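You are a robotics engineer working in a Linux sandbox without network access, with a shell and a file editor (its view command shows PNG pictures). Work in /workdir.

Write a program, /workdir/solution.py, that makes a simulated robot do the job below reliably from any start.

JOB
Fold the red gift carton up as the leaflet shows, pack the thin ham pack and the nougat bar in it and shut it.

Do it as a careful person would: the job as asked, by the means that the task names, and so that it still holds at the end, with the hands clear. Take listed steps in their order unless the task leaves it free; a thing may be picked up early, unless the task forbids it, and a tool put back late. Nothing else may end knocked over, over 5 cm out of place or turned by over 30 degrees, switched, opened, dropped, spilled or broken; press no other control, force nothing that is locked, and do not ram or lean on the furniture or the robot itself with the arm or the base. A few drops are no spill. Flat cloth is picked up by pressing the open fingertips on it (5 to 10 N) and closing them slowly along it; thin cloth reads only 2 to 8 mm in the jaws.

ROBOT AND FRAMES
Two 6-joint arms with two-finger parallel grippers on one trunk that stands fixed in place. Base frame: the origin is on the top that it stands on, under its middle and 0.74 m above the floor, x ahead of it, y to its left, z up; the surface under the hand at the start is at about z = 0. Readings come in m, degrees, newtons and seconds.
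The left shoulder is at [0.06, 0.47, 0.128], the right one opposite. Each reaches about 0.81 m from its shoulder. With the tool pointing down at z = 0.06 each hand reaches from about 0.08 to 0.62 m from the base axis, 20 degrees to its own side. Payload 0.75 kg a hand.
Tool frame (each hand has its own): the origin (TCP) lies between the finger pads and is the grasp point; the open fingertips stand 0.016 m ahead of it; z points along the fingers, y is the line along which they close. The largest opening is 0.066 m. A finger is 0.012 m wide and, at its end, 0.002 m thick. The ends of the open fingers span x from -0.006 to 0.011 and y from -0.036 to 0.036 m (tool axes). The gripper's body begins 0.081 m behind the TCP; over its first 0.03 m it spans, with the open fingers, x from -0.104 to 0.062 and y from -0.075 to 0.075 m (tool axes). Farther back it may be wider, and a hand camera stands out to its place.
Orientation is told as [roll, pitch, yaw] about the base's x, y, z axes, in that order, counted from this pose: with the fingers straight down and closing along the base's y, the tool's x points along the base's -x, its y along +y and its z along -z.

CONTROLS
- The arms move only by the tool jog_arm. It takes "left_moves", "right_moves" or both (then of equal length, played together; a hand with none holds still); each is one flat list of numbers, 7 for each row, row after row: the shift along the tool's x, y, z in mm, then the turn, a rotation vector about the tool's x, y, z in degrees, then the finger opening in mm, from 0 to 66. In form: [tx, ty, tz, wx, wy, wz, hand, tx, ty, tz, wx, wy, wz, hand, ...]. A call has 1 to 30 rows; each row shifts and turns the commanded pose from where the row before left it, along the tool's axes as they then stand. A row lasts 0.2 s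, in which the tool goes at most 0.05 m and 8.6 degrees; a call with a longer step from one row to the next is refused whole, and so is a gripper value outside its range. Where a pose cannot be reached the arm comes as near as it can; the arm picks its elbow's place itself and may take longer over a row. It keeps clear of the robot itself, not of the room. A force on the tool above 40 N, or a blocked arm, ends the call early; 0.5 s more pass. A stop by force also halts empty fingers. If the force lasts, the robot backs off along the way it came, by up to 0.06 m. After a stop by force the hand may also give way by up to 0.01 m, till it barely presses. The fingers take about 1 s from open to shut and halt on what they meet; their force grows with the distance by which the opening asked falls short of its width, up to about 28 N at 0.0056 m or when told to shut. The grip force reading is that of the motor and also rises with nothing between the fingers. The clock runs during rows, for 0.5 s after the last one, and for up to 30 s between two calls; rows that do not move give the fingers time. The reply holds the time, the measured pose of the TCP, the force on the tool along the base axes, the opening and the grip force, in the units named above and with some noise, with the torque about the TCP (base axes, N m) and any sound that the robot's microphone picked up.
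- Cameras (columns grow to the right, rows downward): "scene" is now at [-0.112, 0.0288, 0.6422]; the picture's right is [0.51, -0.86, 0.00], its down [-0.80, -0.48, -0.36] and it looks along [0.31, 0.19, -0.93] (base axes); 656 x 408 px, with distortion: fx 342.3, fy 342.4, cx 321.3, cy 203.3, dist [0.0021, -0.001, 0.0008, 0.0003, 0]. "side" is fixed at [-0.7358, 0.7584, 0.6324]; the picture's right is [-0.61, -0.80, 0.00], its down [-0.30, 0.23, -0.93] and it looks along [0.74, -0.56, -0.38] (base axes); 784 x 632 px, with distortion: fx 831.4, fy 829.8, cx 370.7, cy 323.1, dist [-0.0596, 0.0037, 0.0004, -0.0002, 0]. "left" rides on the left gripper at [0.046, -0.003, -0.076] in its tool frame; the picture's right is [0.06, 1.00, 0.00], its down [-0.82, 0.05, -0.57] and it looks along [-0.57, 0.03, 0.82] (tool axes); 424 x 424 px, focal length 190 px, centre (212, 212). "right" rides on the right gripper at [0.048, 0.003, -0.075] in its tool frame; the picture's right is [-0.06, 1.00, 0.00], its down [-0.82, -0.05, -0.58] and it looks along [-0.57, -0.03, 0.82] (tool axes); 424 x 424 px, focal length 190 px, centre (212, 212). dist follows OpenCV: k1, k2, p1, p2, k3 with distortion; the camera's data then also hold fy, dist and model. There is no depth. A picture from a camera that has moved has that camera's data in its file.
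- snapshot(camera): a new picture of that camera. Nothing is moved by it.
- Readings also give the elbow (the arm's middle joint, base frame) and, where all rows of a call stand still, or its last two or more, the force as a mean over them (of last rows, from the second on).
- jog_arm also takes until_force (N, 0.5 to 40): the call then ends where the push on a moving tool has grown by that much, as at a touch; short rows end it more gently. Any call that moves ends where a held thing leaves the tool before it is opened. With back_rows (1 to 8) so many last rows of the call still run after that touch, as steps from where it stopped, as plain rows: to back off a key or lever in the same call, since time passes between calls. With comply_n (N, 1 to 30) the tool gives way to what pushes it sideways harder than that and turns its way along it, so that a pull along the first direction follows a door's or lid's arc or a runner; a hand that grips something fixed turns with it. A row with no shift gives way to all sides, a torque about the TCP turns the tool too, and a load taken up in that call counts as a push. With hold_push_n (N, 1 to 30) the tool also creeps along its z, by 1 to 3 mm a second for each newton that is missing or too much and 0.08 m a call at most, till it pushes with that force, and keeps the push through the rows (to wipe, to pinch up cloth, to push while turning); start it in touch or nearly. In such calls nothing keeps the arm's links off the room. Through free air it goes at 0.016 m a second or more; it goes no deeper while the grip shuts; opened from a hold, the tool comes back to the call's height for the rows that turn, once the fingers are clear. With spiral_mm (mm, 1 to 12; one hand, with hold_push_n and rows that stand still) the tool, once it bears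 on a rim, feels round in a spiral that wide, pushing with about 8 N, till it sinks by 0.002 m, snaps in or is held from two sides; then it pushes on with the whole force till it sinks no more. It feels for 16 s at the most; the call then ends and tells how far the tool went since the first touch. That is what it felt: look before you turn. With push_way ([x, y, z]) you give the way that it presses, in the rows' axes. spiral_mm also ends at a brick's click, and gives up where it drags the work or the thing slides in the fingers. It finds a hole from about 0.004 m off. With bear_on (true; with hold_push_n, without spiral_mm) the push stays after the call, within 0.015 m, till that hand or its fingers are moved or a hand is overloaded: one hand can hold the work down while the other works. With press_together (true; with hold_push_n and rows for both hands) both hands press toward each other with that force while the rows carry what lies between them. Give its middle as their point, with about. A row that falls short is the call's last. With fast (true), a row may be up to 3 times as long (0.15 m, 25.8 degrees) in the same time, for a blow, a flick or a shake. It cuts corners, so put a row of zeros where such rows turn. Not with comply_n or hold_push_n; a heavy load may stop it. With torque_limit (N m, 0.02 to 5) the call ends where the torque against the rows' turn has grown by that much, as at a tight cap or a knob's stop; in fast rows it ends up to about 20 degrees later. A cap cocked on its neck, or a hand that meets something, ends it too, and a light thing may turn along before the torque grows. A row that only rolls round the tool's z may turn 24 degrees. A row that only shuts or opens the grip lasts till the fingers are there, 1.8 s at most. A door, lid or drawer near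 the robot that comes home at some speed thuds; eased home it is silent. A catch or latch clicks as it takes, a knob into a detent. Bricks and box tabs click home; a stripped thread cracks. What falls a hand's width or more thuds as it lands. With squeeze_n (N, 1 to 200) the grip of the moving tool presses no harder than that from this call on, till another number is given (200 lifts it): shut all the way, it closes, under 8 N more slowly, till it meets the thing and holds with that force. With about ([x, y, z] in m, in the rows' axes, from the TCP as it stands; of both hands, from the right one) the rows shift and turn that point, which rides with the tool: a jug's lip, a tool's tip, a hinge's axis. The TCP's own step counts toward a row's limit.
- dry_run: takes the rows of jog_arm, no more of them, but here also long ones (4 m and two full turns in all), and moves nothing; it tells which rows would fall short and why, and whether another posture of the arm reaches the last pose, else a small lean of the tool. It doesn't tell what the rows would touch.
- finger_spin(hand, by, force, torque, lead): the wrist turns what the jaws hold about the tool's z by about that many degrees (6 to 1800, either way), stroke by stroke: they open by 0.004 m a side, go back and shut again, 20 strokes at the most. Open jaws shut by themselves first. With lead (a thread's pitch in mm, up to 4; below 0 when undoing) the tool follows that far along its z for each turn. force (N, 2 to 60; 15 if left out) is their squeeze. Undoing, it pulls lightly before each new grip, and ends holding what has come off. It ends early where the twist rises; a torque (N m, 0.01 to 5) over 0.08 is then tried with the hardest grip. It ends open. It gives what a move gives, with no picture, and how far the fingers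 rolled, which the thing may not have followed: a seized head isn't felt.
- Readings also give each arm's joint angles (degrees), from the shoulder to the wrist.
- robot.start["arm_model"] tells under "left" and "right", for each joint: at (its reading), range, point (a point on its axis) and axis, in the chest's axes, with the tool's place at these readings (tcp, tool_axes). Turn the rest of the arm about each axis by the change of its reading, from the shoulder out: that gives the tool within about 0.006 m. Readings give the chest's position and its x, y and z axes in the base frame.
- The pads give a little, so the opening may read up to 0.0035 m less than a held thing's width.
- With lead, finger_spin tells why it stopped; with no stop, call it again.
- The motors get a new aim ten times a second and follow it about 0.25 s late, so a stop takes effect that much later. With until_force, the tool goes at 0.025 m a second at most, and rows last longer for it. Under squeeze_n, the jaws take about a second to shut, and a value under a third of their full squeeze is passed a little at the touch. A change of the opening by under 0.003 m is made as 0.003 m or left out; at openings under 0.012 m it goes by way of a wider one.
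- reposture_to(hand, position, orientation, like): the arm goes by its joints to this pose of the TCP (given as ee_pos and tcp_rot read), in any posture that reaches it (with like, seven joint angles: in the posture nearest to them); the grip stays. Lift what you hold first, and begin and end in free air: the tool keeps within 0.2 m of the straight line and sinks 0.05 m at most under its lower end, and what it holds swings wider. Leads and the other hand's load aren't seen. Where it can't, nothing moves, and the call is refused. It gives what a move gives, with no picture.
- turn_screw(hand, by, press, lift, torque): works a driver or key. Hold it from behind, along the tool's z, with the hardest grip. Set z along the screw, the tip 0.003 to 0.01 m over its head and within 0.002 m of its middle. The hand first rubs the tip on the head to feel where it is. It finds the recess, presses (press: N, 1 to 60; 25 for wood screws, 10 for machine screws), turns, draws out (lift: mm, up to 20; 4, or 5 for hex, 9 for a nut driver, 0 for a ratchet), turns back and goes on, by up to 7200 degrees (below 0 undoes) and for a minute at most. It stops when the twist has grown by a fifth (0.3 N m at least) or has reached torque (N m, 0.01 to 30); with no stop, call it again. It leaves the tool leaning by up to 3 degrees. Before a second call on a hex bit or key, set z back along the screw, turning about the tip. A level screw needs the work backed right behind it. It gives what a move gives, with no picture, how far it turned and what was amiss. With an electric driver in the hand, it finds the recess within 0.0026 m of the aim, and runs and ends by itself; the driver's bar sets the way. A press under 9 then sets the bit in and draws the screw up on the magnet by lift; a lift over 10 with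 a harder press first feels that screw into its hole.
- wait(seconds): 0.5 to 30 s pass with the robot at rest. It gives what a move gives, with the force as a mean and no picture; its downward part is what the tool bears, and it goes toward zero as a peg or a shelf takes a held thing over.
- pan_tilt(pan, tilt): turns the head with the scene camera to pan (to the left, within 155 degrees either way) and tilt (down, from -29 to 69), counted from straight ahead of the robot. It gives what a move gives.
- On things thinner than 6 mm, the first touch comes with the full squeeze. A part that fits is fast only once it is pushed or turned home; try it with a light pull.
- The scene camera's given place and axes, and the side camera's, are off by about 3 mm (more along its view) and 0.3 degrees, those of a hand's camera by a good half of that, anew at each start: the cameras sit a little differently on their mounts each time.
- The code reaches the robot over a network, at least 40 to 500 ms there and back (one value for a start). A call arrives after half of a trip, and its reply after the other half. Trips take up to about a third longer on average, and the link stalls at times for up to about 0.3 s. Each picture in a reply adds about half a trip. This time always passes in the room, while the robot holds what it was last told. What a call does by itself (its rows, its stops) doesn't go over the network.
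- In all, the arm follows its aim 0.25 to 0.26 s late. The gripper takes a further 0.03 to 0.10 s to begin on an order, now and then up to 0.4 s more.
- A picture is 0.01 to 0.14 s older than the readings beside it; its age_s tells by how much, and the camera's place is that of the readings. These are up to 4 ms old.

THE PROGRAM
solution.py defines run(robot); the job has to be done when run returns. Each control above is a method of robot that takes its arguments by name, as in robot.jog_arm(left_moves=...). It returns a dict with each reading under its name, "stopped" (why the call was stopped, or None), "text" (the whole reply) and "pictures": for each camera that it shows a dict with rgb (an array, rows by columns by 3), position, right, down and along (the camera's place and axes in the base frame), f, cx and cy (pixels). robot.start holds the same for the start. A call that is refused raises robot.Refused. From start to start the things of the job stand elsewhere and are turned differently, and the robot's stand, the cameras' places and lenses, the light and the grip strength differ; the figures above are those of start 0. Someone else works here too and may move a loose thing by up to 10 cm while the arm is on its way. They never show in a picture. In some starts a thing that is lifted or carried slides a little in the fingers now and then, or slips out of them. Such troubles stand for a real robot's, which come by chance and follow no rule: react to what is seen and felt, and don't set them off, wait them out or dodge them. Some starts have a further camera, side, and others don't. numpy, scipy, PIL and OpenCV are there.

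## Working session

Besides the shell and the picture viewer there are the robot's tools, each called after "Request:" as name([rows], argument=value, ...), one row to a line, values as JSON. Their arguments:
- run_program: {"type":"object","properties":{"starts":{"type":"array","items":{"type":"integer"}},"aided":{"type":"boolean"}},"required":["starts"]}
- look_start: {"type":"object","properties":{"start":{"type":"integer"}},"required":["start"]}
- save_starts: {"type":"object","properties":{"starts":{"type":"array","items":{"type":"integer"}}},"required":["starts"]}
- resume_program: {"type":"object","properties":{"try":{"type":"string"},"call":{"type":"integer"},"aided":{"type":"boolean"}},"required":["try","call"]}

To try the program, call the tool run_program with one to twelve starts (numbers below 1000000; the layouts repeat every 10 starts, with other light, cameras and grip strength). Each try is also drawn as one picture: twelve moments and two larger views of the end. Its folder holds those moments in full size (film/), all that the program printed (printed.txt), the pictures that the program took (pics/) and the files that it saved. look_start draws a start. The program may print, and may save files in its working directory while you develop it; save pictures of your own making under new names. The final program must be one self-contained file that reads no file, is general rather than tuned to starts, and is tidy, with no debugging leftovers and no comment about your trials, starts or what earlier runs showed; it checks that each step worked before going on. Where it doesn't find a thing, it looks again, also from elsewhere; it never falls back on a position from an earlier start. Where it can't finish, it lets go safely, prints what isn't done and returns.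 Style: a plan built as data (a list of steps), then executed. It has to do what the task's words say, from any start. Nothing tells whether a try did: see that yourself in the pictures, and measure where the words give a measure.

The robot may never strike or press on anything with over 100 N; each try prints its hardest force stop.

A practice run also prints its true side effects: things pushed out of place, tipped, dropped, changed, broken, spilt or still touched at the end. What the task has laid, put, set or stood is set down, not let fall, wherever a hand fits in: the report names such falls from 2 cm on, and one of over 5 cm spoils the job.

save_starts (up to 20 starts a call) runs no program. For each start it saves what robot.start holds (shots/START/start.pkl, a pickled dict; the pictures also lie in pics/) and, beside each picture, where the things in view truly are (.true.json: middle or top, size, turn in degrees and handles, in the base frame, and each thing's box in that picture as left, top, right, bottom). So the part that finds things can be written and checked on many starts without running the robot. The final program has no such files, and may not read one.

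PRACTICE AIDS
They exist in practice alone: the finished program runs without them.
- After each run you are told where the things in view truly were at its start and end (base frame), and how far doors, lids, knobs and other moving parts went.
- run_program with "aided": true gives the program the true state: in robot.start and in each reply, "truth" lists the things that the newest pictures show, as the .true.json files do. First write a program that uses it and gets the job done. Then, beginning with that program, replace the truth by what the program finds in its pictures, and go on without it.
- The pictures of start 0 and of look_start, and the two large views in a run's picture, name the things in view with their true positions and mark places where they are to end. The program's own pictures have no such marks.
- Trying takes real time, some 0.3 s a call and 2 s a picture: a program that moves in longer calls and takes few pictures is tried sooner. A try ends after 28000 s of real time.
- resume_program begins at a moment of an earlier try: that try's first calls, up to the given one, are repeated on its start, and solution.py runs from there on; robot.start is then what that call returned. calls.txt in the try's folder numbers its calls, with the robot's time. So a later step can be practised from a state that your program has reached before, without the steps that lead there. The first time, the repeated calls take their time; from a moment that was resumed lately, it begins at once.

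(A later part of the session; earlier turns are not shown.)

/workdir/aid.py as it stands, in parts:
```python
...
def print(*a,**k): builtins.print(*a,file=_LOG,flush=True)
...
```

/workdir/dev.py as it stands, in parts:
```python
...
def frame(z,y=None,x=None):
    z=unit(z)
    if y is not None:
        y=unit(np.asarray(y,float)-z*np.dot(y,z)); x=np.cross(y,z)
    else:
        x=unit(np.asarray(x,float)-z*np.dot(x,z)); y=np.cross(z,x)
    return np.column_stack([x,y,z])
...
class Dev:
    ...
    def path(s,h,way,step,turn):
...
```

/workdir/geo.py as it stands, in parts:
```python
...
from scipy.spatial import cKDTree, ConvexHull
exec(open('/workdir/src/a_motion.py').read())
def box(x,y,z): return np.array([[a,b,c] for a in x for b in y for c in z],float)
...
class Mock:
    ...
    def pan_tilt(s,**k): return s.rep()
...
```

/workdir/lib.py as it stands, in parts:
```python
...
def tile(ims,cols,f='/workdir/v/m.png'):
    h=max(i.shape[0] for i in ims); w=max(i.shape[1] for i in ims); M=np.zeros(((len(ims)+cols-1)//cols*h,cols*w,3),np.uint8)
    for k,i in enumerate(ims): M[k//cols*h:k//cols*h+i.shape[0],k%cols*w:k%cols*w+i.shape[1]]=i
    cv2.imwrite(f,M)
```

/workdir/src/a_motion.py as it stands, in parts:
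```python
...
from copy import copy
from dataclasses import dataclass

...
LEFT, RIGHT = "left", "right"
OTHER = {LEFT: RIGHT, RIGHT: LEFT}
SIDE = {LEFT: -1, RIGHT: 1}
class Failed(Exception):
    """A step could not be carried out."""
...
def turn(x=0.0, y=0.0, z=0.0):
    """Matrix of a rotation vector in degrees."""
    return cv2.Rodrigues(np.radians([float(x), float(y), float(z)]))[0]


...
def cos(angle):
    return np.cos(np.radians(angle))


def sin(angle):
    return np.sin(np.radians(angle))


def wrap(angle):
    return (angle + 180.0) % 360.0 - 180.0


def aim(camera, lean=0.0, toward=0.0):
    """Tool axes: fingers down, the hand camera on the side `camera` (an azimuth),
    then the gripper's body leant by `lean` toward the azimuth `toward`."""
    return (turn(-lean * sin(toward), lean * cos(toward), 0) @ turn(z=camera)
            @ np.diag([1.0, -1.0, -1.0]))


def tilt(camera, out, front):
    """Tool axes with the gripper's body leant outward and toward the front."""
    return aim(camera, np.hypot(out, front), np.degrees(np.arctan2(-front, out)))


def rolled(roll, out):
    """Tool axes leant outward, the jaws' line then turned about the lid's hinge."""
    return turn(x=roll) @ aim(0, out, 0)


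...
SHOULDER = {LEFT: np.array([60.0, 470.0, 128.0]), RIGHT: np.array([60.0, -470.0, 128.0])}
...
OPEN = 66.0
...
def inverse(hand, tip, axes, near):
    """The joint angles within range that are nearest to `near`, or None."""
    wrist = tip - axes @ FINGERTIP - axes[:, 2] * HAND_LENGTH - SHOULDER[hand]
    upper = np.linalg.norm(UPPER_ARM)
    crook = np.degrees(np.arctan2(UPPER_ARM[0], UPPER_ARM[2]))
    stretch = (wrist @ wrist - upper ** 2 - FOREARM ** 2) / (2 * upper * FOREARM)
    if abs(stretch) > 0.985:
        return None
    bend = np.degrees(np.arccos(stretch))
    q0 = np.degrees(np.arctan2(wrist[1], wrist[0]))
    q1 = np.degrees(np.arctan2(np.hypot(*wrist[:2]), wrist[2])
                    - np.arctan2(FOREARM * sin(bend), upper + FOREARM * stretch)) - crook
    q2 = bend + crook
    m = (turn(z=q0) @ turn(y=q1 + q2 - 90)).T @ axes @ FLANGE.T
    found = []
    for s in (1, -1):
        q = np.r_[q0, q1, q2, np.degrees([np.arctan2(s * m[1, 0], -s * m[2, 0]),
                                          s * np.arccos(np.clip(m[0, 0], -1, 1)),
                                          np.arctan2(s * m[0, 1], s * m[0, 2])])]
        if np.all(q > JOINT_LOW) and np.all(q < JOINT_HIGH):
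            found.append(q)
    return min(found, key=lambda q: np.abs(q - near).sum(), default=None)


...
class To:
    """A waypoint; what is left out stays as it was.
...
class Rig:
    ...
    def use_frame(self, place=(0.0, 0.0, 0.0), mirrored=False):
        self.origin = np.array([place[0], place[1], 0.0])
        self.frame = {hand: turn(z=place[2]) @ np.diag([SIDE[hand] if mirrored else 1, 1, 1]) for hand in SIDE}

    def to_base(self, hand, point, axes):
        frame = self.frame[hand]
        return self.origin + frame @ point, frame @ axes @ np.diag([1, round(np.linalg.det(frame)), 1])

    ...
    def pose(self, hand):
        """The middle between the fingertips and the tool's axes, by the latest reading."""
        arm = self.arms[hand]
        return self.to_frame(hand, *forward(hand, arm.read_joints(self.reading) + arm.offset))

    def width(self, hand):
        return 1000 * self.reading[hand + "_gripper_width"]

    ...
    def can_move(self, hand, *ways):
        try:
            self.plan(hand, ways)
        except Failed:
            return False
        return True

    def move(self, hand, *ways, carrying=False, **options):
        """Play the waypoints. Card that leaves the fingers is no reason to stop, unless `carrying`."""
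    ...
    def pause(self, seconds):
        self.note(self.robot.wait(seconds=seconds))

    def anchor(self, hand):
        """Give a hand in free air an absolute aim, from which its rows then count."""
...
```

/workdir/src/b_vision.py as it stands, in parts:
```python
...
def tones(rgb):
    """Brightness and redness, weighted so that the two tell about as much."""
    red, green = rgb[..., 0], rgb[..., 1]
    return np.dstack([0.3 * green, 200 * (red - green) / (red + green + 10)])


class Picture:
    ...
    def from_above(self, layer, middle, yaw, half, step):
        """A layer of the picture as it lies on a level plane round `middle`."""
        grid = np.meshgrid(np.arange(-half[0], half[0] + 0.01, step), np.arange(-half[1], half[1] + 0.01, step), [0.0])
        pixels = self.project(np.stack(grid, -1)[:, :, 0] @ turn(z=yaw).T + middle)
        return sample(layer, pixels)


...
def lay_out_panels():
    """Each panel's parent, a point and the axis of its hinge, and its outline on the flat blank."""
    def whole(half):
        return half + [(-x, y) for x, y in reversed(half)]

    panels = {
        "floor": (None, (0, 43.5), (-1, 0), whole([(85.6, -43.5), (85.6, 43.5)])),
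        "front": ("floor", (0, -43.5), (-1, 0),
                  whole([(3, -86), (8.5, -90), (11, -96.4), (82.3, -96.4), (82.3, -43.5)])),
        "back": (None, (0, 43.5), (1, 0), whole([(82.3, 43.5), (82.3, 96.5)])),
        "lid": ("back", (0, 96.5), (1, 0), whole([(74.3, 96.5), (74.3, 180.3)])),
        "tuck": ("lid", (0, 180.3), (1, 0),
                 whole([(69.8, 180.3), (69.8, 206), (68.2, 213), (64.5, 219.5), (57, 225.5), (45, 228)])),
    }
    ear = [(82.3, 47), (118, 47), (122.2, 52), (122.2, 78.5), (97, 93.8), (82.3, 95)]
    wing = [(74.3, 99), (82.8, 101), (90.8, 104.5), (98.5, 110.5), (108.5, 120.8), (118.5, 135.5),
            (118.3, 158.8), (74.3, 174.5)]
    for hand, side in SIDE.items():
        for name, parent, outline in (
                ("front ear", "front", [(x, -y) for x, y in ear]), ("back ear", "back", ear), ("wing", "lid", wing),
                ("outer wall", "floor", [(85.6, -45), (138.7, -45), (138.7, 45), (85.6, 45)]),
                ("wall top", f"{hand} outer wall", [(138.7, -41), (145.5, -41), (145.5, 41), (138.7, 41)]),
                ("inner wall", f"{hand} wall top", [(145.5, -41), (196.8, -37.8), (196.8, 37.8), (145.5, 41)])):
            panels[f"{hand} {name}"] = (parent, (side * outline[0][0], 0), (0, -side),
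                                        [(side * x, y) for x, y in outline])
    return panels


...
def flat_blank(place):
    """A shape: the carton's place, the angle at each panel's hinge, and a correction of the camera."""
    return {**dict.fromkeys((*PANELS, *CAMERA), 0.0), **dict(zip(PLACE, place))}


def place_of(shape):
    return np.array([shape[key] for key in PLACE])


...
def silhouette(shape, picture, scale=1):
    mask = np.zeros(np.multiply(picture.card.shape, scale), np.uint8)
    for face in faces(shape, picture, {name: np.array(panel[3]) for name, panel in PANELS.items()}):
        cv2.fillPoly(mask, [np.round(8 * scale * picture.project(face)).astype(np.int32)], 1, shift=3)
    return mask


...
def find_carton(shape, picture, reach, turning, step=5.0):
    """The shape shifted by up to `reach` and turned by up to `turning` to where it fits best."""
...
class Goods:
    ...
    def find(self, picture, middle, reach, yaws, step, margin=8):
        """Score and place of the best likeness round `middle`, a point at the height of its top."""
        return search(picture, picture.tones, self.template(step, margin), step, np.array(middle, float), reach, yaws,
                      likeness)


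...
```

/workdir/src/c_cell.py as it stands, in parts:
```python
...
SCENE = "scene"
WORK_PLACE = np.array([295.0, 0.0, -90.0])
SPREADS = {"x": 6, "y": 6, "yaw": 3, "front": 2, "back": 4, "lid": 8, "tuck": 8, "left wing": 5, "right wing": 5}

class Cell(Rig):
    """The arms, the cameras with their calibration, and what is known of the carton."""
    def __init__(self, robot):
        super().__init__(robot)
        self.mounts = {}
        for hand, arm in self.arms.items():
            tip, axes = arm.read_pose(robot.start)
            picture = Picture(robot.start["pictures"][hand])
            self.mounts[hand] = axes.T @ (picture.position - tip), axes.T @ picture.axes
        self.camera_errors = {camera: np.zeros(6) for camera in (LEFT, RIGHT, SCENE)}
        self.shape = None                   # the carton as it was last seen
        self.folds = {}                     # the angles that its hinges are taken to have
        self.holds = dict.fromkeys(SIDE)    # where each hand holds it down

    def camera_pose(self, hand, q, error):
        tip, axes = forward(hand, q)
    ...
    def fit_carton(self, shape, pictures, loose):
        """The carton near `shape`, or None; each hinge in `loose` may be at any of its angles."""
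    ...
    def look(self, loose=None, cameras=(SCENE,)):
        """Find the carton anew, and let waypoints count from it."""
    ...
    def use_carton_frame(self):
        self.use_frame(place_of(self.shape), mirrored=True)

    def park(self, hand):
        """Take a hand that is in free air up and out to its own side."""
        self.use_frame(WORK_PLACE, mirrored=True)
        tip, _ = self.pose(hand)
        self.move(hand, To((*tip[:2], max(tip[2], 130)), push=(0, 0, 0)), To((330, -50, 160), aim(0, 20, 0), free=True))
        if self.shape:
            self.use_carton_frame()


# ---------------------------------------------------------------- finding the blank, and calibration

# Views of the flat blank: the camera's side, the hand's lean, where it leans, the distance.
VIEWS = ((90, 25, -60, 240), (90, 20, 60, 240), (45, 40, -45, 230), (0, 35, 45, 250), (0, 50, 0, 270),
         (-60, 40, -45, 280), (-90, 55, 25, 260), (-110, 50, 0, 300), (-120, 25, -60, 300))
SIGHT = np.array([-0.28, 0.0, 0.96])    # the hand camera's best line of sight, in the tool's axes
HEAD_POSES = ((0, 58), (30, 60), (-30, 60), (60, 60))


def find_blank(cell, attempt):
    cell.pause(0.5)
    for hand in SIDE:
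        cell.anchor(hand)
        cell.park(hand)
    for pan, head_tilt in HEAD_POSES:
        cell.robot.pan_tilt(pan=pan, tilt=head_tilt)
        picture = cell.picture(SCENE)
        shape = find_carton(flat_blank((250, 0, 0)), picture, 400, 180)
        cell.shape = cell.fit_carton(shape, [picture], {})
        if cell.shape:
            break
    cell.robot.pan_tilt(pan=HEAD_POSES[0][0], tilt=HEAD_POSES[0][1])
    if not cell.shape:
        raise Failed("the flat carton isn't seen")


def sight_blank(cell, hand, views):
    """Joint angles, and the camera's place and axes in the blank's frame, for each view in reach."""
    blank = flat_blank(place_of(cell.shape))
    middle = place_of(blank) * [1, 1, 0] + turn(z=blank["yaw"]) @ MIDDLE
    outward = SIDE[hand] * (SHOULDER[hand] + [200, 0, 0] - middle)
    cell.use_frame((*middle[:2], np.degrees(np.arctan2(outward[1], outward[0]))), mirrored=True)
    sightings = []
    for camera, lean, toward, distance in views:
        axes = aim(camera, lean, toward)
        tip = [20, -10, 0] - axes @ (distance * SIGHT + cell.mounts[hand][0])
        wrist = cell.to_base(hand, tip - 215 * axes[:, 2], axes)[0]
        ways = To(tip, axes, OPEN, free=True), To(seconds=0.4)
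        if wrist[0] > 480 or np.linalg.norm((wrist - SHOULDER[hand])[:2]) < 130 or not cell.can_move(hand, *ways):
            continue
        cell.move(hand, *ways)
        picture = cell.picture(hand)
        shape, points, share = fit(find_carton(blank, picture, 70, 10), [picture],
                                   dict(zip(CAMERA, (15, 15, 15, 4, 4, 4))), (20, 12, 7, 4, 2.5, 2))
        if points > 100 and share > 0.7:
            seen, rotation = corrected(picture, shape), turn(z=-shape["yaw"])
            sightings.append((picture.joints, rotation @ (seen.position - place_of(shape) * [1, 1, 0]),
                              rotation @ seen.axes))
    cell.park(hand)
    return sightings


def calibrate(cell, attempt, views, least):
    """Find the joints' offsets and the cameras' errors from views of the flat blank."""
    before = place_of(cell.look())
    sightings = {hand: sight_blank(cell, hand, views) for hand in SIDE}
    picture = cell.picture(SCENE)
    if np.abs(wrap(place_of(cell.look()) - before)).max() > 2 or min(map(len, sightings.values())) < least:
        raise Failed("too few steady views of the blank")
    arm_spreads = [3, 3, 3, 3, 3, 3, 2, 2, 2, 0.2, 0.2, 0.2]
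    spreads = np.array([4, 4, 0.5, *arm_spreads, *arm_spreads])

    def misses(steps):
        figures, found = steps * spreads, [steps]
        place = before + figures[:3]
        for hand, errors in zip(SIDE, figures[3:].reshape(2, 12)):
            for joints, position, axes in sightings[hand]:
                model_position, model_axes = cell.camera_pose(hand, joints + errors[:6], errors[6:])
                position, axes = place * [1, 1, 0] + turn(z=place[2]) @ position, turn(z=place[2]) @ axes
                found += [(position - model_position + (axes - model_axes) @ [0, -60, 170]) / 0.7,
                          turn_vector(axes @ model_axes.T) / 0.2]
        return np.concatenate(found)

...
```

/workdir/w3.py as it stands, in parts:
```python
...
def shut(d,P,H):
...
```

```bash
cd /workdir && python - <<'E'
s=open('src/c_cell.py').read()
a=s.index("    def park(self"); b=s.index("# Views of the flat blank")
s=s[:a]+'''    def park(self, hand):
        """Take a hand that is in free air up and out to its own side."""
        self.use_frame(WORK_PLACE, mirrored=True)
        tip, _ = self.pose(hand)
        self.move(hand, To((*tip[:2], max(tip[2], 110)), push=(0, 0, 0)), To((340, 10, 190), aim(0, 15, 0), free=True))
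        if self.shape:
            self.use_carton_frame()

    def survey(self):
        """Pictures of the whole table, one after another: the head's, then the hands' from above."""
        yield self.picture(SCENE)
        for hand in SIDE:
            for point, axes in LOOKOUTS:
                self.use_frame(WORK_PLACE, mirrored=True)
                self.move(hand, To(point, axes, OPEN, free=True), To(seconds=0.4))
                picture = self.picture(hand)
                self.park(hand)
                yield picture


# ---------------------------------------------------------------- finding the blank, and calibration

'''+s[b:]
s=s.replace('''HEAD_POSES = ((0, 58), (30, 60), (-30, 60), (60, 60))
''','')
s=s.replace('''SPREADS = {''','''LOOKOUTS = (((230, -40, 260), aim(0, 15, 0)), ((450, -20, 230), aim(-90, 5, -90)), ((250, -130, 240), aim(0)))
SPREADS = {''')
a=s.index("def find_blank"); b=s.index("def sight_blank")
s=s[:a]+'''def find_blank(cell, attempt):
    cell.robot.pan_tilt(pan=0, tilt=58)
    for hand in SIDE:
        cell.anchor(hand)
        cell.park(hand)
    for picture in cell.survey():
        cell.shape = cell.fit_carton(find_carton(flat_blank((250, 0, 0)), picture, 400, 180), [picture], {})
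        if cell.shape:
            return
    raise Failed("the flat carton isn't seen")


'''+s[b:]
s=s.replace("middle = place_of(blank) * [1, 1, 0] + turn(z=blank[\"yaw\"]) @ MIDDLE","middle = on_table(place_of(blank), MIDDLE)")
s=s.replace("np.degrees(np.arctan2(outward[1], outward[0]))","azimuth(outward)")
s=s.replace("rotation @ (seen.position - place_of(shape) * [1, 1, 0]),","rotation @ (seen.position - on_table(place_of(shape))),")
s=s.replace("position, axes = place * [1, 1, 0] + turn(z=place[2]) @ position, turn","position, axes = on_table(place, position), turn")
s=s.replace("if np.abs(wrap(place_of(cell.look()) - before)).max() > 2 or","if max(apart(place_of(cell.look()), before)) > 2 or")
s=s.replace('''        self.holds = dict.fromkeys(SIDE)    # where each hand holds it down
''','''        self.holds = dict.fromkeys(SIDE)    # where each hand holds it down
        self.places = {}                    # where the goods were last seen
''')
open('src/c_cell.py','w').write(s)
s=open('src/a_motion.py').read()
s=s.replace('''def aim(camera''','''def azimuth(vector):
    return np.degrees(np.arctan2(vector[1], vector[0]))


def on_table(place, point=(0.0, 0.0, 0.0)):
    """Where a point of a thing at `place` (x, y, yaw) is."""
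    return np.array([place[0], place[1], 0.0]) + np.asarray(point) @ turn(z=place[2]).T


def apart(place, other):
    """The distance and the angle between two places."""
    return np.hypot(place[0] - other[0], place[1] - other[1]), abs(wrap(place[2] - other[2]))


def aim(camera''',1)
s=s.replace("np.degrees(np.arctan2(-front, out)))","azimuth((out, -front)))").replace("q0 = np.degrees(np.arctan2(wrist[1], wrist[0]))","q0 = azimuth(wrist)")
s=s.replace("self.origin = np.array([place[0], place[1], 0.0])","self.origin = on_table(place)")
open('src/a_motion.py','w').write(s)
E
cat > src/d_table.py <<'E'


# ---------------------------------------------------------------- handling the goods

GRIP_HEIGHT = 8.0
GENTLE, FIRM = 5, 200                   # the grip's squeeze
ALL_YAWS = range(0, 360, 10)
SPARE_PLACES = {LEFT: ((90, 255, 90), (280, 490, 90), (330, 560, 0), (40, 190, 90)),
                RIGHT: ((90, -255, 90), (30, -190, 90))}


def hand_for(place):
    return LEFT if place[1] > 0 else RIGHT


def without_carton(cell, picture):
    """The picture with bare table where the carton is."""
    picture = copy(picture)
    hidden = cv2.dilate(silhouette(cell.shape, picture), np.ones((3, 3), np.uint8)) > 0
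    picture.tones = np.where(hidden[..., None], np.median(picture.tones[picture.wood > 0], 0), picture.tones)
    return picture


def locate(cell, goods, skip=0):
    """Look the table over for a thing, leaving out the first `skip` views."""
    for picture in islice(cell.survey(), skip, None):
        score, place = goods.find(without_carton(cell, picture), (200, 100, goods.size[2]), 520, ALL_YAWS, 4)
        if score > 0.6:
            cell.places[goods] = place
            return place
    raise Failed(f"the {goods.name} isn't seen")


def grasp_axes(hand, place):
    """Tool axes with the jaws across a thing and the gripper's long side away from the head's mast."""
    home = azimuth(SHOULDER[hand][:2] - place[:2])
    camera = home + wrap(2 * (place[2] - home)) / 2
    if np.linalg.norm(on_table((*place[:2], camera), (-100, 0, 0))) < 85:
        camera += 180
    return aim(camera)


def pick(cell, goods):
    """Take a thing up from near where it was last seen, and give the hand that has it."""
    place = cell.places[goods]
    hand = hand_for(place)
    for _ in range(4):
        cell.use_frame()
        cell.move(hand, To((*place[:2], 100), grasp_axes(hand, place), OPEN, free=True), To(seconds=0.4))
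        picture, before = without_carton(cell, cell.picture(hand)), place
        _, place = goods.find(picture, (*place[:2], goods.size[2]), 120, ALL_YAWS, 4)
        score, place = goods.find(picture, (*place[:2], goods.size[2]), 8, place[2] + np.arange(-8, 9, 2), 1)
        if score < 0.55:
            raise Failed(f"the {goods.name} isn't where it was")
        if apart(place, before)[0] < 20:
            break
    cell.places[goods] = place
    cell.move(hand, To((*place[:2], 45), grasp_axes(hand, place)), To((*place[:2], GRIP_HEIGHT), speed=60))
    cell.move(hand, To(gap=0, seconds=2), squeeze_n=GENTLE)
    check_grip(cell, hand, goods)
    cell.move(hand, To((*place[:2], 40), speed=80), carrying=True)
    return hand


def check_grip(cell, hand, goods):
    if abs(cell.width(hand) - goods.size[1]) > 6:
        raise Failed(f"the {goods.name} isn't in the hand")


def let_go_of(cell, hand):
    cell.arms[hand].gap = min(OPEN, cell.width(hand) + 7)
    cell.move(hand, To(seconds=0.8), squeeze_n=FIRM)


def room_round(cell, place):
    """How far a thing at `place` is from the blank's way to the work place and from the hands at work."""
    start = place_of(cell.shape)
    outline = on_table(start, np.pad(np.concatenate(list(RIMS.values()))[:, 0], ((0, 0), (0, 1))))[:, :2]
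    goal = on_table(WORK_PLACE, MIDDLE)[:2]
    shift = goal - on_table(start, MIDDLE)[:2]
    swept = outline + np.linspace(0, 1, 8)[:, None, None] * shift
    to_hands = max(150 - place[0], abs(place[1]) - 400) + 30
    return min(np.linalg.norm(swept - place[:2], axis=-1).min() - 40, np.linalg.norm(goal - place[:2]) - 270, to_hands)


def put_aside(cell, attempt, goods):
    """Move a thing out of the way of the work, if it lies in it."""
    cell.look()
    place = locate(cell, goods, attempt // 2)
    if room_round(cell, place) > 45:
        return
    picture = without_carton(cell, cell.picture(SCENE))

    def merit(spot):
        bare = picture.from_above(picture.wood, (*spot[:2], 0), spot[2], (65, 35), 5).mean()
        return min(room_round(cell, spot), 50) + 200 * min(bare, 0.9)

    spot = np.array(max(SPARE_PLACES[hand_for(place)], key=merit), float)
    if apart(spot, place)[0] < 25:
        return
    hand = pick(cell, goods)
    cell.move(hand, To((*spot[:2], 40), grasp_axes(hand, spot), free=True), carrying=True)
    cell.move(hand, To((*spot[:2], GRIP_HEIGHT - 1), speed=50), carrying=True)
    check_grip(cell, hand, goods)
    let_go_of(cell, hand)
    cell.move(hand, To((*spot[:2], 30), speed=80))
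    cell.park(hand)
    if apart(locate(cell, goods), spot)[0] > 40:
        raise Failed(f"the {goods.name} isn't where it was put")


# ---------------------------------------------------------------- sliding the blank to the work place

FOLLOWS = 0.7           # the share of a pressing finger's travel that the card goes along
GYRATION = 107.0        # radius of the blank's friction on the table
DRAG_FORCE = 8.0
MAP_STEP, MAP_HALF = 5, 700


def at_cells(grid, points):
    """The values of a map round the origin at the given points."""
    cells = np.clip(np.round((points + MAP_HALF) / MAP_STEP).astype(int), 0, len(grid) - 1)
    return grid[cells[..., 1], cells[..., 0]]


def blank_map():
    """Where the flat blank is, about its middle and less a margin."""
    grid = np.zeros((2 * MAP_HALF // MAP_STEP + 1,) * 2, np.uint8)
    for *_, outline in PANELS.values():
        cv2.fillPoly(grid, [np.round((np.array(outline) - MIDDLE[:2] + MAP_HALF) / MAP_STEP).astype(np.int32)], 1)
    return cv2.erode(grid, np.ones((7, 7), np.uint8))


def obstacle_map(cell):
    """Where the table isn't seen to be bare, with a margin."""
    picture = cell.picture(SCENE)
    own = cv2.dilate(silhouette(cell.shape, picture), np.ones((5, 5), np.uint8))
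    free = picture.from_above(np.maximum(picture.wood, own), np.zeros(3), 0, (MAP_HALF, MAP_HALF), MAP_STEP)
    taken = cv2.morphologyEx((free < 0.5).astype(np.uint8), cv2.MORPH_OPEN, np.ones((4, 4), np.uint8))
    return cv2.dilate(taken, np.ones((7, 7), np.uint8))


def strokes(place, obstacles, random, count=30000):
    """Strokes of a finger on the blank (from, to, the blank's place after it), the most helpful first."""
    def spun(points, yaw):
        x, y = np.moveaxis(points, -1, 0)
        return np.stack([x * cos(yaw) - y * sin(yaw), x * sin(yaw) + y * cos(yaw)], -1)

    card, tips = blank_map(), np.array([(197, -38), (197, 38), (57, 226), (110, -88)]) - MIDDLE[:2]
    tips = np.vstack([tips, tips * [-1, 1]])
    middle, yaw = np.tile(on_table(place, MIDDLE)[:2], (count, 1)), np.full(count, place[2])
    start = middle + random.uniform(-200, 200, (count, 2)) * random.uniform(0.3, 1.5, (count, 1))
    travel = spun(np.exp(random.uniform(np.log(10), np.log(330), (count, 1))) * [1, 0], random.uniform(0, 360, count))
    cost = np.zeros(count)
    for share in np.arange(9) / 8:
        finger = start + share * travel
        lever, step = finger - middle, FOLLOWS * travel / 8 * (share < 1)
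        usable = at_cells(card, spun(lever, -yaw)) & (np.linalg.norm(finger, axis=1) > 170) & (finger[:, 0] < 420)
        cost += 1e4 * (usable == 0) + 12 * at_cells(obstacles, middle[:, None] + spun(tips, yaw[:, None])).sum(1)
        spin = (lever[:, 0] * step[:, 1] - lever[:, 1] * step[:, 0]) / (GYRATION ** 2 + np.sum(lever ** 2, 1))
        middle, yaw = middle + step - spin[:, None] * spun(lever, 90), yaw + np.degrees(spin)
    cost += np.linalg.norm(middle - on_table(WORK_PLACE, MIDDLE)[:2], axis=1) + 3 * np.abs(wrap(yaw - WORK_PLACE[2]))
    for i in np.argsort(cost)[:300]:
        yield start[i], start[i] + travel[i], (*(middle[i] - spun(MIDDLE[:2], yaw[i])), yaw[i])


def stroke_ways(hand, start, end):
    axes = aim(azimuth(SHOULDER[hand][:2] - (start + end) / 2))
    drag = 0.45 * DRAG_FORCE * (end - start) / np.linalg.norm(end - start)
    return (To((*start, 50), axes, 0, free=True), To((*start, 12)), To((*start, CARD), speed=40),
            To(push=(0, 0, -DRAG_FORCE)), To(push=(*drag, -DRAG_FORCE)), To((*end, CARD), speed=90),
            To(push=(0, 0, 0)), To((*end, 60)))


def slide_blank(cell, attempt):
    """Draw the blank with a fingertip, stroke by stroke, to where both hands can work on it."""
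    cell.look()
    obstacles, random, busy = obstacle_map(cell), np.random.default_rng(attempt), None
    for _ in range(16):
        distance, angle = apart(place_of(cell.shape), WORK_PLACE)
        if distance < 8 and angle < 2.5:
            return cell.park(busy) if busy else None
        cell.use_frame()
        hand, ways, place = next(
            ((hand, stroke_ways(hand, start, end), place)
             for start, end, place in strokes(place_of(cell.shape), obstacles, random)
             for hand in ((busy, OTHER[busy]) if busy else SIDE)
             if all(190 < np.linalg.norm(point - SHOULDER[hand][:2]) < 565 for point in (start, end))
             and cell.can_move(hand, *stroke_ways(hand, start, end))), (None, None, None))
        if hand is None:
            break
        if busy not in (None, hand):
            cell.park(busy)
            cell.use_frame()
        busy = hand
        cell.move(hand, *ways)
        cell.shape = find_carton(flat_blank(place), cell.picture(SCENE), 100, 30)
        cell.look()
    raise Failed("the blank doesn't come to the work place")
E
sed -i 's/^from dataclasses import dataclass/&\nfrom itertools import islice/' src/a_motion.py
cat > src/e_fold.py <<'E'


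# ---------------------------------------------------------------- holding the carton down
#
# From here on points are in the carton's frame, with +x on each hand's own side.

FRONT, BACK, OUT, IN = (0, -1, 0), (0, 1, 0), (1, 0, 0), (-1, 0, 0)
SLACK = (0, 0, 0)


@dataclass(frozen=True, eq=False)
class Hold:
    """Shut fingertips bearing on the carton: the tool's axes, and the way from free air to the spot."""
    axes: object
    path: tuple
    inward: float = 0.0


ON_BACK_WALL = Hold(aim(0, 42, 10), ((20, 50, 80), (-5, 70, 45), (-5, 70, 13), (-5, 70, 3)))
ON_FLOOR = Hold(aim(0, 35, 65), ((30, 10, 90), (15, 10, 55), (15, 10, 13), (15, 10, 3)))
ON_MIDDLE = Hold(aim(90, 23, -72), ((120, -50, 100), (10, -12, 75), (10, 11, 13), (10, 12, 3)))
ON_FLAT_END = Hold(aim(0, 35, 0), ((150, -10, 100), (136, 5, 70), (136, 5, 13), (136, 5, 3)))
ON_FLOOR_END = Hold(aim(0, 47, 0), ((110, -30, 100), (74, 0, 80), (74, 0, 13), (74, 0, 3)))
ON_END_WALL = Hold(aim(0, 62, 0), ((130, -40, 100), (74, -5, 70), (74, -5, 59)), 3)
ON_WALL_TOP = Hold(aim(0, 62, 0), ((140, -40, 100), (83, -5, 70), (83, -5, 59)))
REST = To((200, -45, 115), aim(0, 50, 0), free=True)


def release(cell, hand):
    spot, cell.holds[hand] = cell.holds[hand], None
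    if spot:
        tip, _ = cell.pose(hand)
        cell.move(hand, To(push=SLACK), To(tip + (0, 0, 12), speed=60), *(To(point) for point in spot.path[-3::-1]))


def rest(cell, hand):
    release(cell, hand)
    cell.move(hand, REST)


def hold(cell, hand, spot, attempt=0, look=True):
    """Hold the carton down with one hand, and see where that has left it."""
    if cell.holds[OTHER[hand]]:
        rest(cell, OTHER[hand])
    if cell.holds[hand] is not spot:
        release(cell, hand)
        cell.move(hand, To(spot.path[0], spot.axes, 0, free=True))
        if look:
            cell.look()
        force = 24 - 3 * (attempt % 2)
        cell.holds[hand] = spot
        cell.move(hand, *(To(point) for point in spot.path[1:-1]), To(spot.path[-1], speed=40),
                  To(push=(0, 0, -force)), To(push=(-spot.inward, 0, -force)))
    if look:
        cell.look()
        if np.linalg.norm(cell.pose(hand)[0] - spot.path[-1]) > 14:
            raise Failed("the holding hand is off its spot")


def check_fold(cell, hinge, low, high, angles, cameras=(SCENE,)):
    """See that a hinge stands between two angles; `angles` are those it may have come to."""
    angle = cell.look({hinge: angles}, cameras)[hinge]
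    if not low <= angle <= high:
        cell.folds[hinge] = angle
        raise Failed(f"the {hinge} stands at {angle:.0f} degrees")


# ---------------------------------------------------------------- the long walls
#
# Card springs back by about two fifths of its fold, so each fold is taken well past its
# angle and held there for some seconds.

def crease_back_hinge(cell, attempt, hand):
    """With the back wall held down, lift all that lies before it by the blank's front edge.

    No finger gets under flat card, so the finger pushes on the edge and lifts it by friction.
    The crease then keeps that edge off the table.
    """
    def lifted(angle, inward, upward, **pace):
        push = (0, inward * cos(angle) + upward * sin(angle), upward * cos(angle) - inward * sin(angle))
        return To((30, 43.5 - 140 * cos(angle), 1.5 + 140 * sin(angle)), jaw=FRONT, push=push, **pace)

    extra = 2 * attempt
    cell.move(hand, To((60, -120, 130), aim(0, 10, -90), 40, free=True))
    hold(cell, OTHER[hand], ON_BACK_WALL, attempt)
    cell.move(hand, To((30, -106, 40), jaw=FRONT), To((30, -106, 10), jaw=FRONT), To((30, -106, 0), jaw=FRONT, speed=40),
              To(push=(0, 0, -5), seconds=0.4), To((30, -96.5, 0), jaw=FRONT, push=(0, 17 + extra, -5), seconds=1))
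    cell.move(hand, To(seconds=0.6), lifted(2, 14 + extra, 0.5, seconds=0.6),
              *(lifted(angle, force + extra, up, speed=25)
                for angle, force, up in ((8, 13, 1.5), (16, 13, 2), (24, 12, 2), (31, 12, 2))))
    cell.pause(4)
    cell.move(hand, lifted(18, 3, 0, speed=60), To((30, -112, 40), jaw=FRONT, push=SLACK))
    cell.folds["floor"] = 11
    check_fold(cell, "floor", 7, 25, range(0, 26, 3))


def raise_front_wall(cell, attempt, hand):
    """Put a finger under the lifted front wall, press the floor down, and fold the wall over."""
    def behind(angle, **way):
        return To((45, -43.5 - 42 * cos(angle), 1.5 + 42 * sin(angle)), jaw=FRONT, **way)

    if attempt:
        cell.move(hand, To((60, -130, 130), aim(0, 32, -90), 56, free=True))
        hold(cell, OTHER[hand], ON_BACK_WALL, attempt, look=False)
    cell.move(hand, To((45, -112, 30), aim(0, 32, -90), 56, jaw=FRONT), To((45, -112, 9), jaw=FRONT),
              To((45, -84, 8), jaw=FRONT, speed=50))
    hold(cell, OTHER[hand], ON_FLOOR, attempt, look=False)
    cell.folds.update(floor=0, back=12, front=max(17, cell.folds.get("front", 0)))
    cell.look()
    cell.move(hand, *(behind(angle - 3, gap=gap, push=(0, 5 * sin(angle), 5 * cos(angle)), speed=35)
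                      for angle, gap in ((30, 50), (45, 40), (60, 32), (75, 28), (90, 28), (105, 28), (120, 28),
                                         (134, 28), (148, 28))))
    cell.pause(9)
    cell.move(hand, *(behind(angle, push=SLACK, speed=70) for angle in (120, 100, 75)), To((45, -60, 90), jaw=FRONT),
              To((110, -20, 120)))
    rest(cell, hand)
    cell.folds["front"] = 85
    check_fold(cell, "front", 70, 100, range(5, 86, 10))


def raise_back_wall(cell, attempt, hand):
    """Take the lid's side edge between the jaws and swing it over, with the back wall."""
    def caged(angle, x=55, gap=34, speed=80):
        return To((x, 43.5 + 152 * cos(angle - 1), 1.5 + 152 * sin(angle - 1)),
                  aim(min(angle - 90, (angle - 90) / 4), 60, 0), gap, jaw=(0, sin(angle), -cos(angle)), speed=speed)

    holder = OTHER[hand]
    hold(cell, holder, ON_MIDDLE, attempt)
    start = cell.shape["back"] + 0.6 * cell.shape["lid"]
    cell.move(hand, replace(caged(max(start + 6, 24), 150), free=True), caged(start - 1, 110, 40), caged(start - 1, 55, 40, 60))
    if start < 40:
        cell.move(hand, *(caged(angle) for angle in range(25, 86, 10)))
        cell.pause(3)
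        cell.move(hand, *(caged(angle, speed=100) for angle in (70, 55, 42)))
        start = 42
    hold(cell, holder, ON_FLAT_END, attempt, look=False)
    cell.move(hand, *(caged(angle) for angle in np.linspace(start + 12, 154, 11)))
    cell.pause(9)
    cell.move(hand, *(caged(angle, speed=100) for angle in (135, 120, 105, 92, 82)), caged(82, 140))
    rest(cell, hand)
    cell.folds.update(back=84, lid=8)
    check_fold(cell, "back", 75, 95, range(4, 100, 8))


# ---------------------------------------------------------------- the ends

def fold_ear(cell, attempt, hand, wall):
    """Sweep an ear in and pinch it against its wall, from where it springs back to square."""
    way = 1 if wall == "front" else -1

    def at(x, depth, z, lean=54, jaw=(0, way, 0), **pace):
        return To((x, way * (depth - 43.5 - z * cos(84)), z), aim(0, lean, 0), jaw=jaw, **pace)

    hold(cell, OTHER[hand], ON_MIDDLE, attempt)
    cell.move(hand, at(150, -22, 50, gap=48, free=True), at(112, -20, 12), at(112, -6, 12, speed=60),
              at(111, 8, 12, speed=40), at(104, 21, 12, speed=40), at(92, 29, 13, speed=50))
    cell.move(hand, at(78, 29, 18, 57, speed=50), at(66, 24, 24, 60, speed=50), at(62, 15, 24, 60, speed=50),
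              at(61, 5.5, 24, 60, None, gap=14, seconds=0.8))
    cell.pause(2.7)
    cell.move(hand, at(64, 22, 24, 60, gap=44, seconds=0.8), at(125, 22, 24, 60), at(175, 22, 50, 55))
    rest(cell, hand)
    cell.folds[f"{hand} {wall} ear"] = 89
    check_fold(cell, f"{hand} {wall} ear", 55, 125, range(-1, 90, 15))


def lift_end_flap(cell, attempt, hand):
    """Lift an end flap by friction on its edge, so that it keeps a gap for a finger."""
    def lifted(angle, inward, upward, radius=55, speed=30):
        push = (-inward * cos(angle) - upward * sin(angle), 0, upward * cos(angle) - inward * sin(angle))
        return To((142 + radius * cos(angle), -18, 1.5 + radius * sin(angle)), jaw=OUT, push=push, speed=speed)

    extra = 2 * attempt
    hold(cell, OTHER[hand], ON_MIDDLE, attempt)
    cell.move(hand, To((225, -18, 80), tilt(-90, 10, 0), 40, jaw=OUT, free=True), To((207, -18, 10), jaw=OUT),
              To((207, -18, 0), jaw=OUT, speed=40), To(push=(0, 0, -5), seconds=0.4),
              To((197, -18, 0), jaw=OUT, push=(-11 - extra, 0, -5), seconds=1))
    cell.move(hand, To(seconds=0.6), *(lifted(angle, force + extra, up) for angle, force, up in
                                       ((3, 9, 0.5), (12, 8, 2), (25, 7, 2), (40, 6, 2), (52, 5, 2))))
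    cell.pause(2.5)
    cell.move(hand, lifted(30, 1, 0, 57, 40), To((212, -18, 25), jaw=OUT, push=SLACK), To((260, -18, 60), jaw=OUT))
    cell.folds[f"{hand} wall top"] = 18
    check_fold(cell, f"{hand} wall top", 10, 50, range(0, 41, 6))


def close_end(cell, attempt, hand, spot):
    """Raise an outer wall, roll the inner wall over the ears, and press it till its tab clicks."""
    def outer(radius, angle, lean=None, gap=None, speed=60):
        return To((85.6 + radius * cos(angle), 0, 1.5 + radius * sin(angle)), lean and tilt(-90, *lean), gap,
                  jaw=OUT, speed=speed)

    def inner(radius, angle, jaw, lean=None, gap=None, **pace):
        return To((79 - radius * sin(angle), 0, 54.6 + radius * cos(angle)), lean and tilt(-90, *lean), gap,
                  jaw=jaw, **pace)

    hold(cell, OTHER[hand], spot, attempt)
    clicks = cell.clicks
    cell.move(hand, To((235, 0, 60), tilt(-90, 34, 0), 50, jaw=OUT, free=True), To((215, 0, 25), jaw=OUT),
              To((212, 0, 7), jaw=OUT), To((186, 0, 6), jaw=OUT, speed=40))
    cell.move(hand, outer(94, 12, speed=40), outer(88, 28), outer(88, 45, (34, 10), 40), outer(88, 62, (32, 12), 34),
              outer(88, 80, (30, 12), 30), inner(34, 20, OUT, speed=60))
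    cell.move(hand, inner(34, 50, OUT, speed=40), inner(34, 85, OUT, (25, 14), 26, speed=30),
              inner(34, 85, OUT, gap=0, seconds=0.8))
    cell.move(hand, inner(35, 70, None, (3, 16), speed=60), inner(35, 70, IN, gap=62, seconds=1.8))
    cell.move(hand, inner(35, 76, IN, (24, 16), speed=60), inner(35, 90, IN, gap=49, seconds=0.8))
    cell.move(hand, inner(37, 112, IN, (16, 18), 46, speed=30), inner(41, 135, IN, (8, 18), 40, speed=30),
              inner(44, 155, IN, (5, 20), 29, speed=30))
    cell.move(hand, To((82.3, 0, 14), tilt(-90, 3, 20), 0, seconds=1.6))
    cell.move(hand, To(push=(0, 0, -8), seconds=1), To(seconds=1))
    cell.move(hand, To(push=SLACK), To(gap=28, seconds=0.8), To((82.3, -20, 80), speed=60), To((130, -50, 100)))
    cell.folds.update({f"{hand} {panel}": 90 for panel in ("outer wall", "wall top", "inner wall")})
    if cell.clicks == clicks:
        cell.move(hand, To((130, -40, 100), aim(0, 62, 0), 0, free=True), To((74, -5, 70)), To((74, -5, 59), speed=40),
                  To(push=(0, 0, -20), seconds=1))
        cell.move(hand, To(push=SLACK), To((76, -5, 75), speed=60), To((130, -40, 100)))
    rest(cell, hand)
    if cell.clicks == clicks:
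        raise Failed(f"the {hand} end hasn't clicked home")
    cell.folds.update(front=88, back=88)
    check_fold(cell, f"{hand} outer wall", 78, 100, range(0, 91, 10))


# ---------------------------------------------------------------- the lid

def fold_wing(cell, attempt, hand):
    """Sweep a wing in and pinch it against the lid, from where it springs back to square."""
    def at(x, depth, push=SLACK, jaw=FRONT, **pace):
        return To((x, lid - depth, 106), aim(0, 68, 0), jaw=jaw, push=push, **pace)

    hold(cell, OTHER[hand], ON_MIDDLE, attempt)
    lid = 43 + 53 * cos(cell.shape["back"]) + 52 * cos(cell.shape["back"] + cell.shape["lid"])
    cell.move(hand, To((170, 20, 110), aim(0, 68, 0), 48, free=True), at(150, -25), at(108, -23))
    cell.move(hand, at(108, -8, speed=60), at(108, 12, (0, -4, 0), speed=40), at(102, 28, (-2, -3, 0), speed=40),
              at(86, 35, (-3, -1, 0), speed=50))
    cell.move(hand, at(68, 31, (-3, 1, 0), speed=50), at(56, 24, (-2, 2, 0), speed=50), at(52, 15, speed=50),
              at(51, 4.5, jaw=None, gap=13, seconds=0.8))
    cell.pause(4.7)
    cell.move(hand, at(56, 22, gap=44, seconds=0.8), at(135, 22))
    rest(cell, hand)
    cell.folds.update({f"{hand} wing": 95, "lid": 5})
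    check_fold(cell, f"{hand} wing", 75, 130, range(5, 96, 15))


def on_lid(lid, along, above=0.0):
    """(y, z) of a point on the lid, or `above` its outside, for the lid's angle from upright."""
    return np.array([44 - along * sin(lid) + above * cos(lid), 54.5 + along * cos(lid) + above * sin(lid)])


def on_tuck(lid, tuck, along, above=0.0):
    return on_lid(lid, 83.8) + on_lid(lid + tuck, along, above) - on_lid(0, 0)


def fold_tuck(cell, attempt, hand):
    """Take the tuck flap by its side, fold it, and bend the lid back out of the way of packing."""
    def at(lid, tuck, along=14, **way):
        return To((25 + 0.6 * (along - 14), *on_tuck(lid, tuck, along)), rolled(lid + tuck, 35), **way)

    hold(cell, OTHER[hand], ON_MIDDLE, attempt)
    start = np.array([cell.shape["back"] + cell.shape["lid"] - 90, cell.shape["tuck"]])
    bent, sprung = np.array([-68, 98]), np.array([-40, 52])
    cell.move(hand, To((150, 10, 160)), at(*start, 70, gap=40, free=True), at(*start, speed=80), To(gap=0, seconds=1.2))
    cell.move(hand, *(at(*angles, speed=80) for angles in np.linspace(start, bent, 11)[1:]))
    cell.pause(4.7)
    cell.move(hand, *(at(*angles, speed=80) for angles in np.linspace(bent, sprung, 5)[1:]), To(gap=40, seconds=1),
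              at(*sprung, 70), To((150, 20, 190)))
    rest(cell, hand)
    cell.folds.update(lid=-33, tuck=50)
    check_fold(cell, "lid", -55, -18, range(-53, 18, 10))
    check_fold(cell, "tuck", 30, 75, range(0, 81, 10))


def lies_inside(cell, hand, goods, level):
    """Whether the hand's camera, over the carton, shows a thing lying in it."""
    picture = cell.picture(hand)
    yaws = [cell.shape["yaw"] + half + angle for half in (0, 180) for angle in range(-18, 19, 3)]
    score, _ = goods.find(picture, (cell.shape["x"], cell.shape["y"], level + goods.size[2]), 24, yaws, 1.5, 0)
    return score > 0.5


def pack(cell, attempt, goods, level):
    """Lay a thing in the middle of the carton, on what lies at the height `level`."""
    approach = To((130, -100, 85), aim(0), free=True), To((20, -50, 85), rolled(5, 0)), To((0, -3, 85))
    leave = To((0, -3, 95), speed=80), To((20, -50, 95)), To((150, -90, 110))
    for hand in SIDE:
        release(cell, hand)
        cell.park(hand)
    cell.look()
    if attempt:
        hand = hand_for(cell.places[goods])
        cell.move(hand, replace(approach[0], gap=45), *approach[1:])
        inside = lies_inside(cell, hand, goods, level)
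        cell.move(hand, *leave)
        cell.park(hand)
        if inside:
            return
        locate(cell, goods, attempt // 3)
    hand = pick(cell, goods)
    cell.look()
    cell.move(hand, To((160, -130, 45), aim(0), free=True), *approach, carrying=True)
    check_grip(cell, hand, goods)
    cell.look()
    tip, _ = cell.pose(hand)
    top = cell.to_base(hand, tip + (0, 0, goods.size[2] - GRIP_HEIGHT), np.eye(3))[0]
    score, held = goods.find(cell.picture(hand), top, 30, cell.shape["yaw"] + np.array([0, 180]), 1.5, 0)
    slid = (cell.frame[hand].T @ (on_table(held) - top))[0] if score > 0.5 else 0
    cell.move(hand, To((-slid, 1, 60)), To((-slid, 2, level + GRIP_HEIGHT + 2), speed=40), carrying=True)
    let_go_of(cell, hand)
    cell.move(hand, To((-slid, 0, 70), speed=80), leave[0])
    inside = lies_inside(cell, hand, goods, level)
    cell.move(hand, *leave[1:])
    cell.park(hand)
    if not inside:
        raise Failed(f"the {goods.name} isn't seen in the carton")


def shut_lid(cell, attempt, hand):
    """Push the lid over, bend the tuck flap in between the jaws, guide it behind the front wall, and press."""
    def closing(lid, force, radial=0.0):
        return 0, radial * sin(lid) - force * cos(lid), -force * sin(lid) - radial * cos(lid)

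    def behind(lid, roll, out, gap, force=2.5, **pace):
        point = on_lid(lid, 61, 2 + 6 * sin(out) * abs(sin(lid - roll))) if lid > 0 else on_lid(lid, 83.8) + (4, -23)
        return To((20, *point), rolled(roll, out), gap, closing(lid, force), BACK, **pace)

    def caged(lid, tuck, force, radial, seconds=0.8):
        rear, fore = on_lid(lid, 60, 1.5), on_tuck(lid, tuck, 26, 1.5)
        roll = azimuth(rear - fore)
        middle = (rear + fore) / 2 + 1.5 * np.array([-sin(roll), cos(roll)])
        return To((20, *middle), rolled(roll, 15), np.linalg.norm(rear - fore), closing(lid, force, radial), seconds=seconds)

    holder = OTHER[hand]
    rest(cell, holder)
    hold(cell, holder, ON_WALL_TOP, attempt)
    cell.move(hand, To((150, 40, 200), rolled(-25, 40), 0, free=True), To((70, 120, 170)), To((20, 112, 102), speed=80))
    cell.move(hand, *(behind(lid, min(-27, -0.85 * lid), 31.6 - 0.3 * lid, 0, speed=60) for lid in range(-28, 53, 10)))
    cell.move(hand, behind(52, -46, 15, 50, seconds=1.6))
    cell.move(hand, caged(50, 60, 2.5, 0, 1.4))
    cell.move(hand, caged(48, 80, 2.3, 3), caged(48, 100, 2.3, 4.5), caged(49, 118, 2.3, 5))
    cell.move(hand, caged(58, 118, 2.5, 5), caged(68, 116, 2.5, 4.5))
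    cell.move(hand, behind(70, 20, 15, 48, 3, seconds=1), behind(72, -12, 15, 48, 3, seconds=1))
    rest(cell, holder)
    cell.move(hand, behind(80, -12, 15, 48, 4, speed=40), behind(90, -12, 15, 48, 5, speed=40),
              To(push=(0, 0, -8), seconds=0.6))
    cell.pause(6)
    cell.move(hand, To(push=SLACK), To(cell.pose(hand)[0] + (0, 0, 25), speed=80), To((150, -30, 130)))
    rest(cell, hand)
    cell.pause(4)
    cell.folds.update(lid=91, tuck=89)
    check_fold(cell, "lid", 82, 100, range(1, 92, 10))
E
sed -i 's/^from dataclasses import dataclass/from dataclasses import dataclass, replace/' src/a_motion.py
cat > src/f_plan.py <<'E'


# ---------------------------------------------------------------- the plan

ATTEMPTS = 4
PLAN = [
    ("find the blank", find_blank, ()),
    ("calibrate roughly", calibrate, (VIEWS[::2], 2)),
    ("put the nougat bar aside", put_aside, (NOUGAT,)),
    ("put the ham pack aside", put_aside, (HAM,)),
    ("slide the blank between the arms", slide_blank, ()),
    ("calibrate finely", calibrate, (VIEWS, 5)),
    ("crease the back wall's hinge", crease_back_hinge, (RIGHT,)),
    ("raise the front wall", raise_front_wall, (RIGHT,)),
    ("raise the back wall", raise_back_wall, (RIGHT,)),
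    ("fold the right back ear in", fold_ear, (RIGHT, "back")),
    ("fold the right front ear in", fold_ear, (RIGHT, "front")),
    ("lift the right end flap", lift_end_flap, (RIGHT,)),
    ("close the right end", close_end, (RIGHT, ON_FLOOR_END)),
    ("fold the left back ear in", fold_ear, (LEFT, "back")),
    ("fold the left front ear in", fold_ear, (LEFT, "front")),
    ("lift the left end flap", lift_end_flap, (LEFT,)),
    ("close the left end", close_end, (LEFT, ON_END_WALL)),
    ("fold the left wing", fold_wing, (LEFT,)),
    ("fold the right wing", fold_wing, (RIGHT,)),
    ("fold the tuck flap", fold_tuck, (RIGHT,)),
    ("pack the ham", pack, (HAM, CARD)),
    ("pack the nougat", pack, (NOUGAT, CARD + HAM.size[2])),
    ("shut the lid", shut_lid, (RIGHT,)),
]


def withdraw(cell):
    """Let go with both hands, from wherever they are, and take them clear."""
    for hand in sorted(SIDE, key=lambda hand: cell.holds[hand] is not None):
        try:
            if cell.holds[hand]:
                cell.use_carton_frame()
                release(cell, hand)
            else:
                tip, axes = cell.pose(hand)
                cell.arms[hand].gap = min(OPEN, cell.width(hand) + 10)
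                cell.move(hand, To(push=SLACK, seconds=0.8), squeeze_n=FIRM)
                if tip[2] < 150:
                    cell.move(hand, To(tip - 60 * axes[:, 2] + (0, 0, 10), speed=80))
            cell.park(hand)
        except (Failed, cell.robot.Refused) as trouble:
            print(f"The {hand} hand didn't get clear: {trouble}.")


def carry_out(cell, name, action, arguments):
    for attempt in range(ATTEMPTS):
        try:
            action(cell, attempt, *arguments)
            return True
        except (Failed, cell.robot.Refused) as trouble:
            print(f"Attempt {attempt + 1} to {name} failed: {trouble}.")
            withdraw(cell)
    return False


def run(robot):
    cell = Cell(robot)
    for index, step in enumerate(PLAN):
        if not carry_out(cell, *step):
            print("Not done: " + "; ".join(name for name, _, _ in PLAN[index:]) + ".")
            return
    withdraw(cell)
    print("The carton is folded, packed and shut.")
E
wc -l src/*.py
```

```text
  332 src/a_motion.py
  286 src/b_vision.py
  167 src/c_cell.py
  199 src/d_table.py
  348 src/e_fold.py
   69 src/f_plan.py
 1401 total
```

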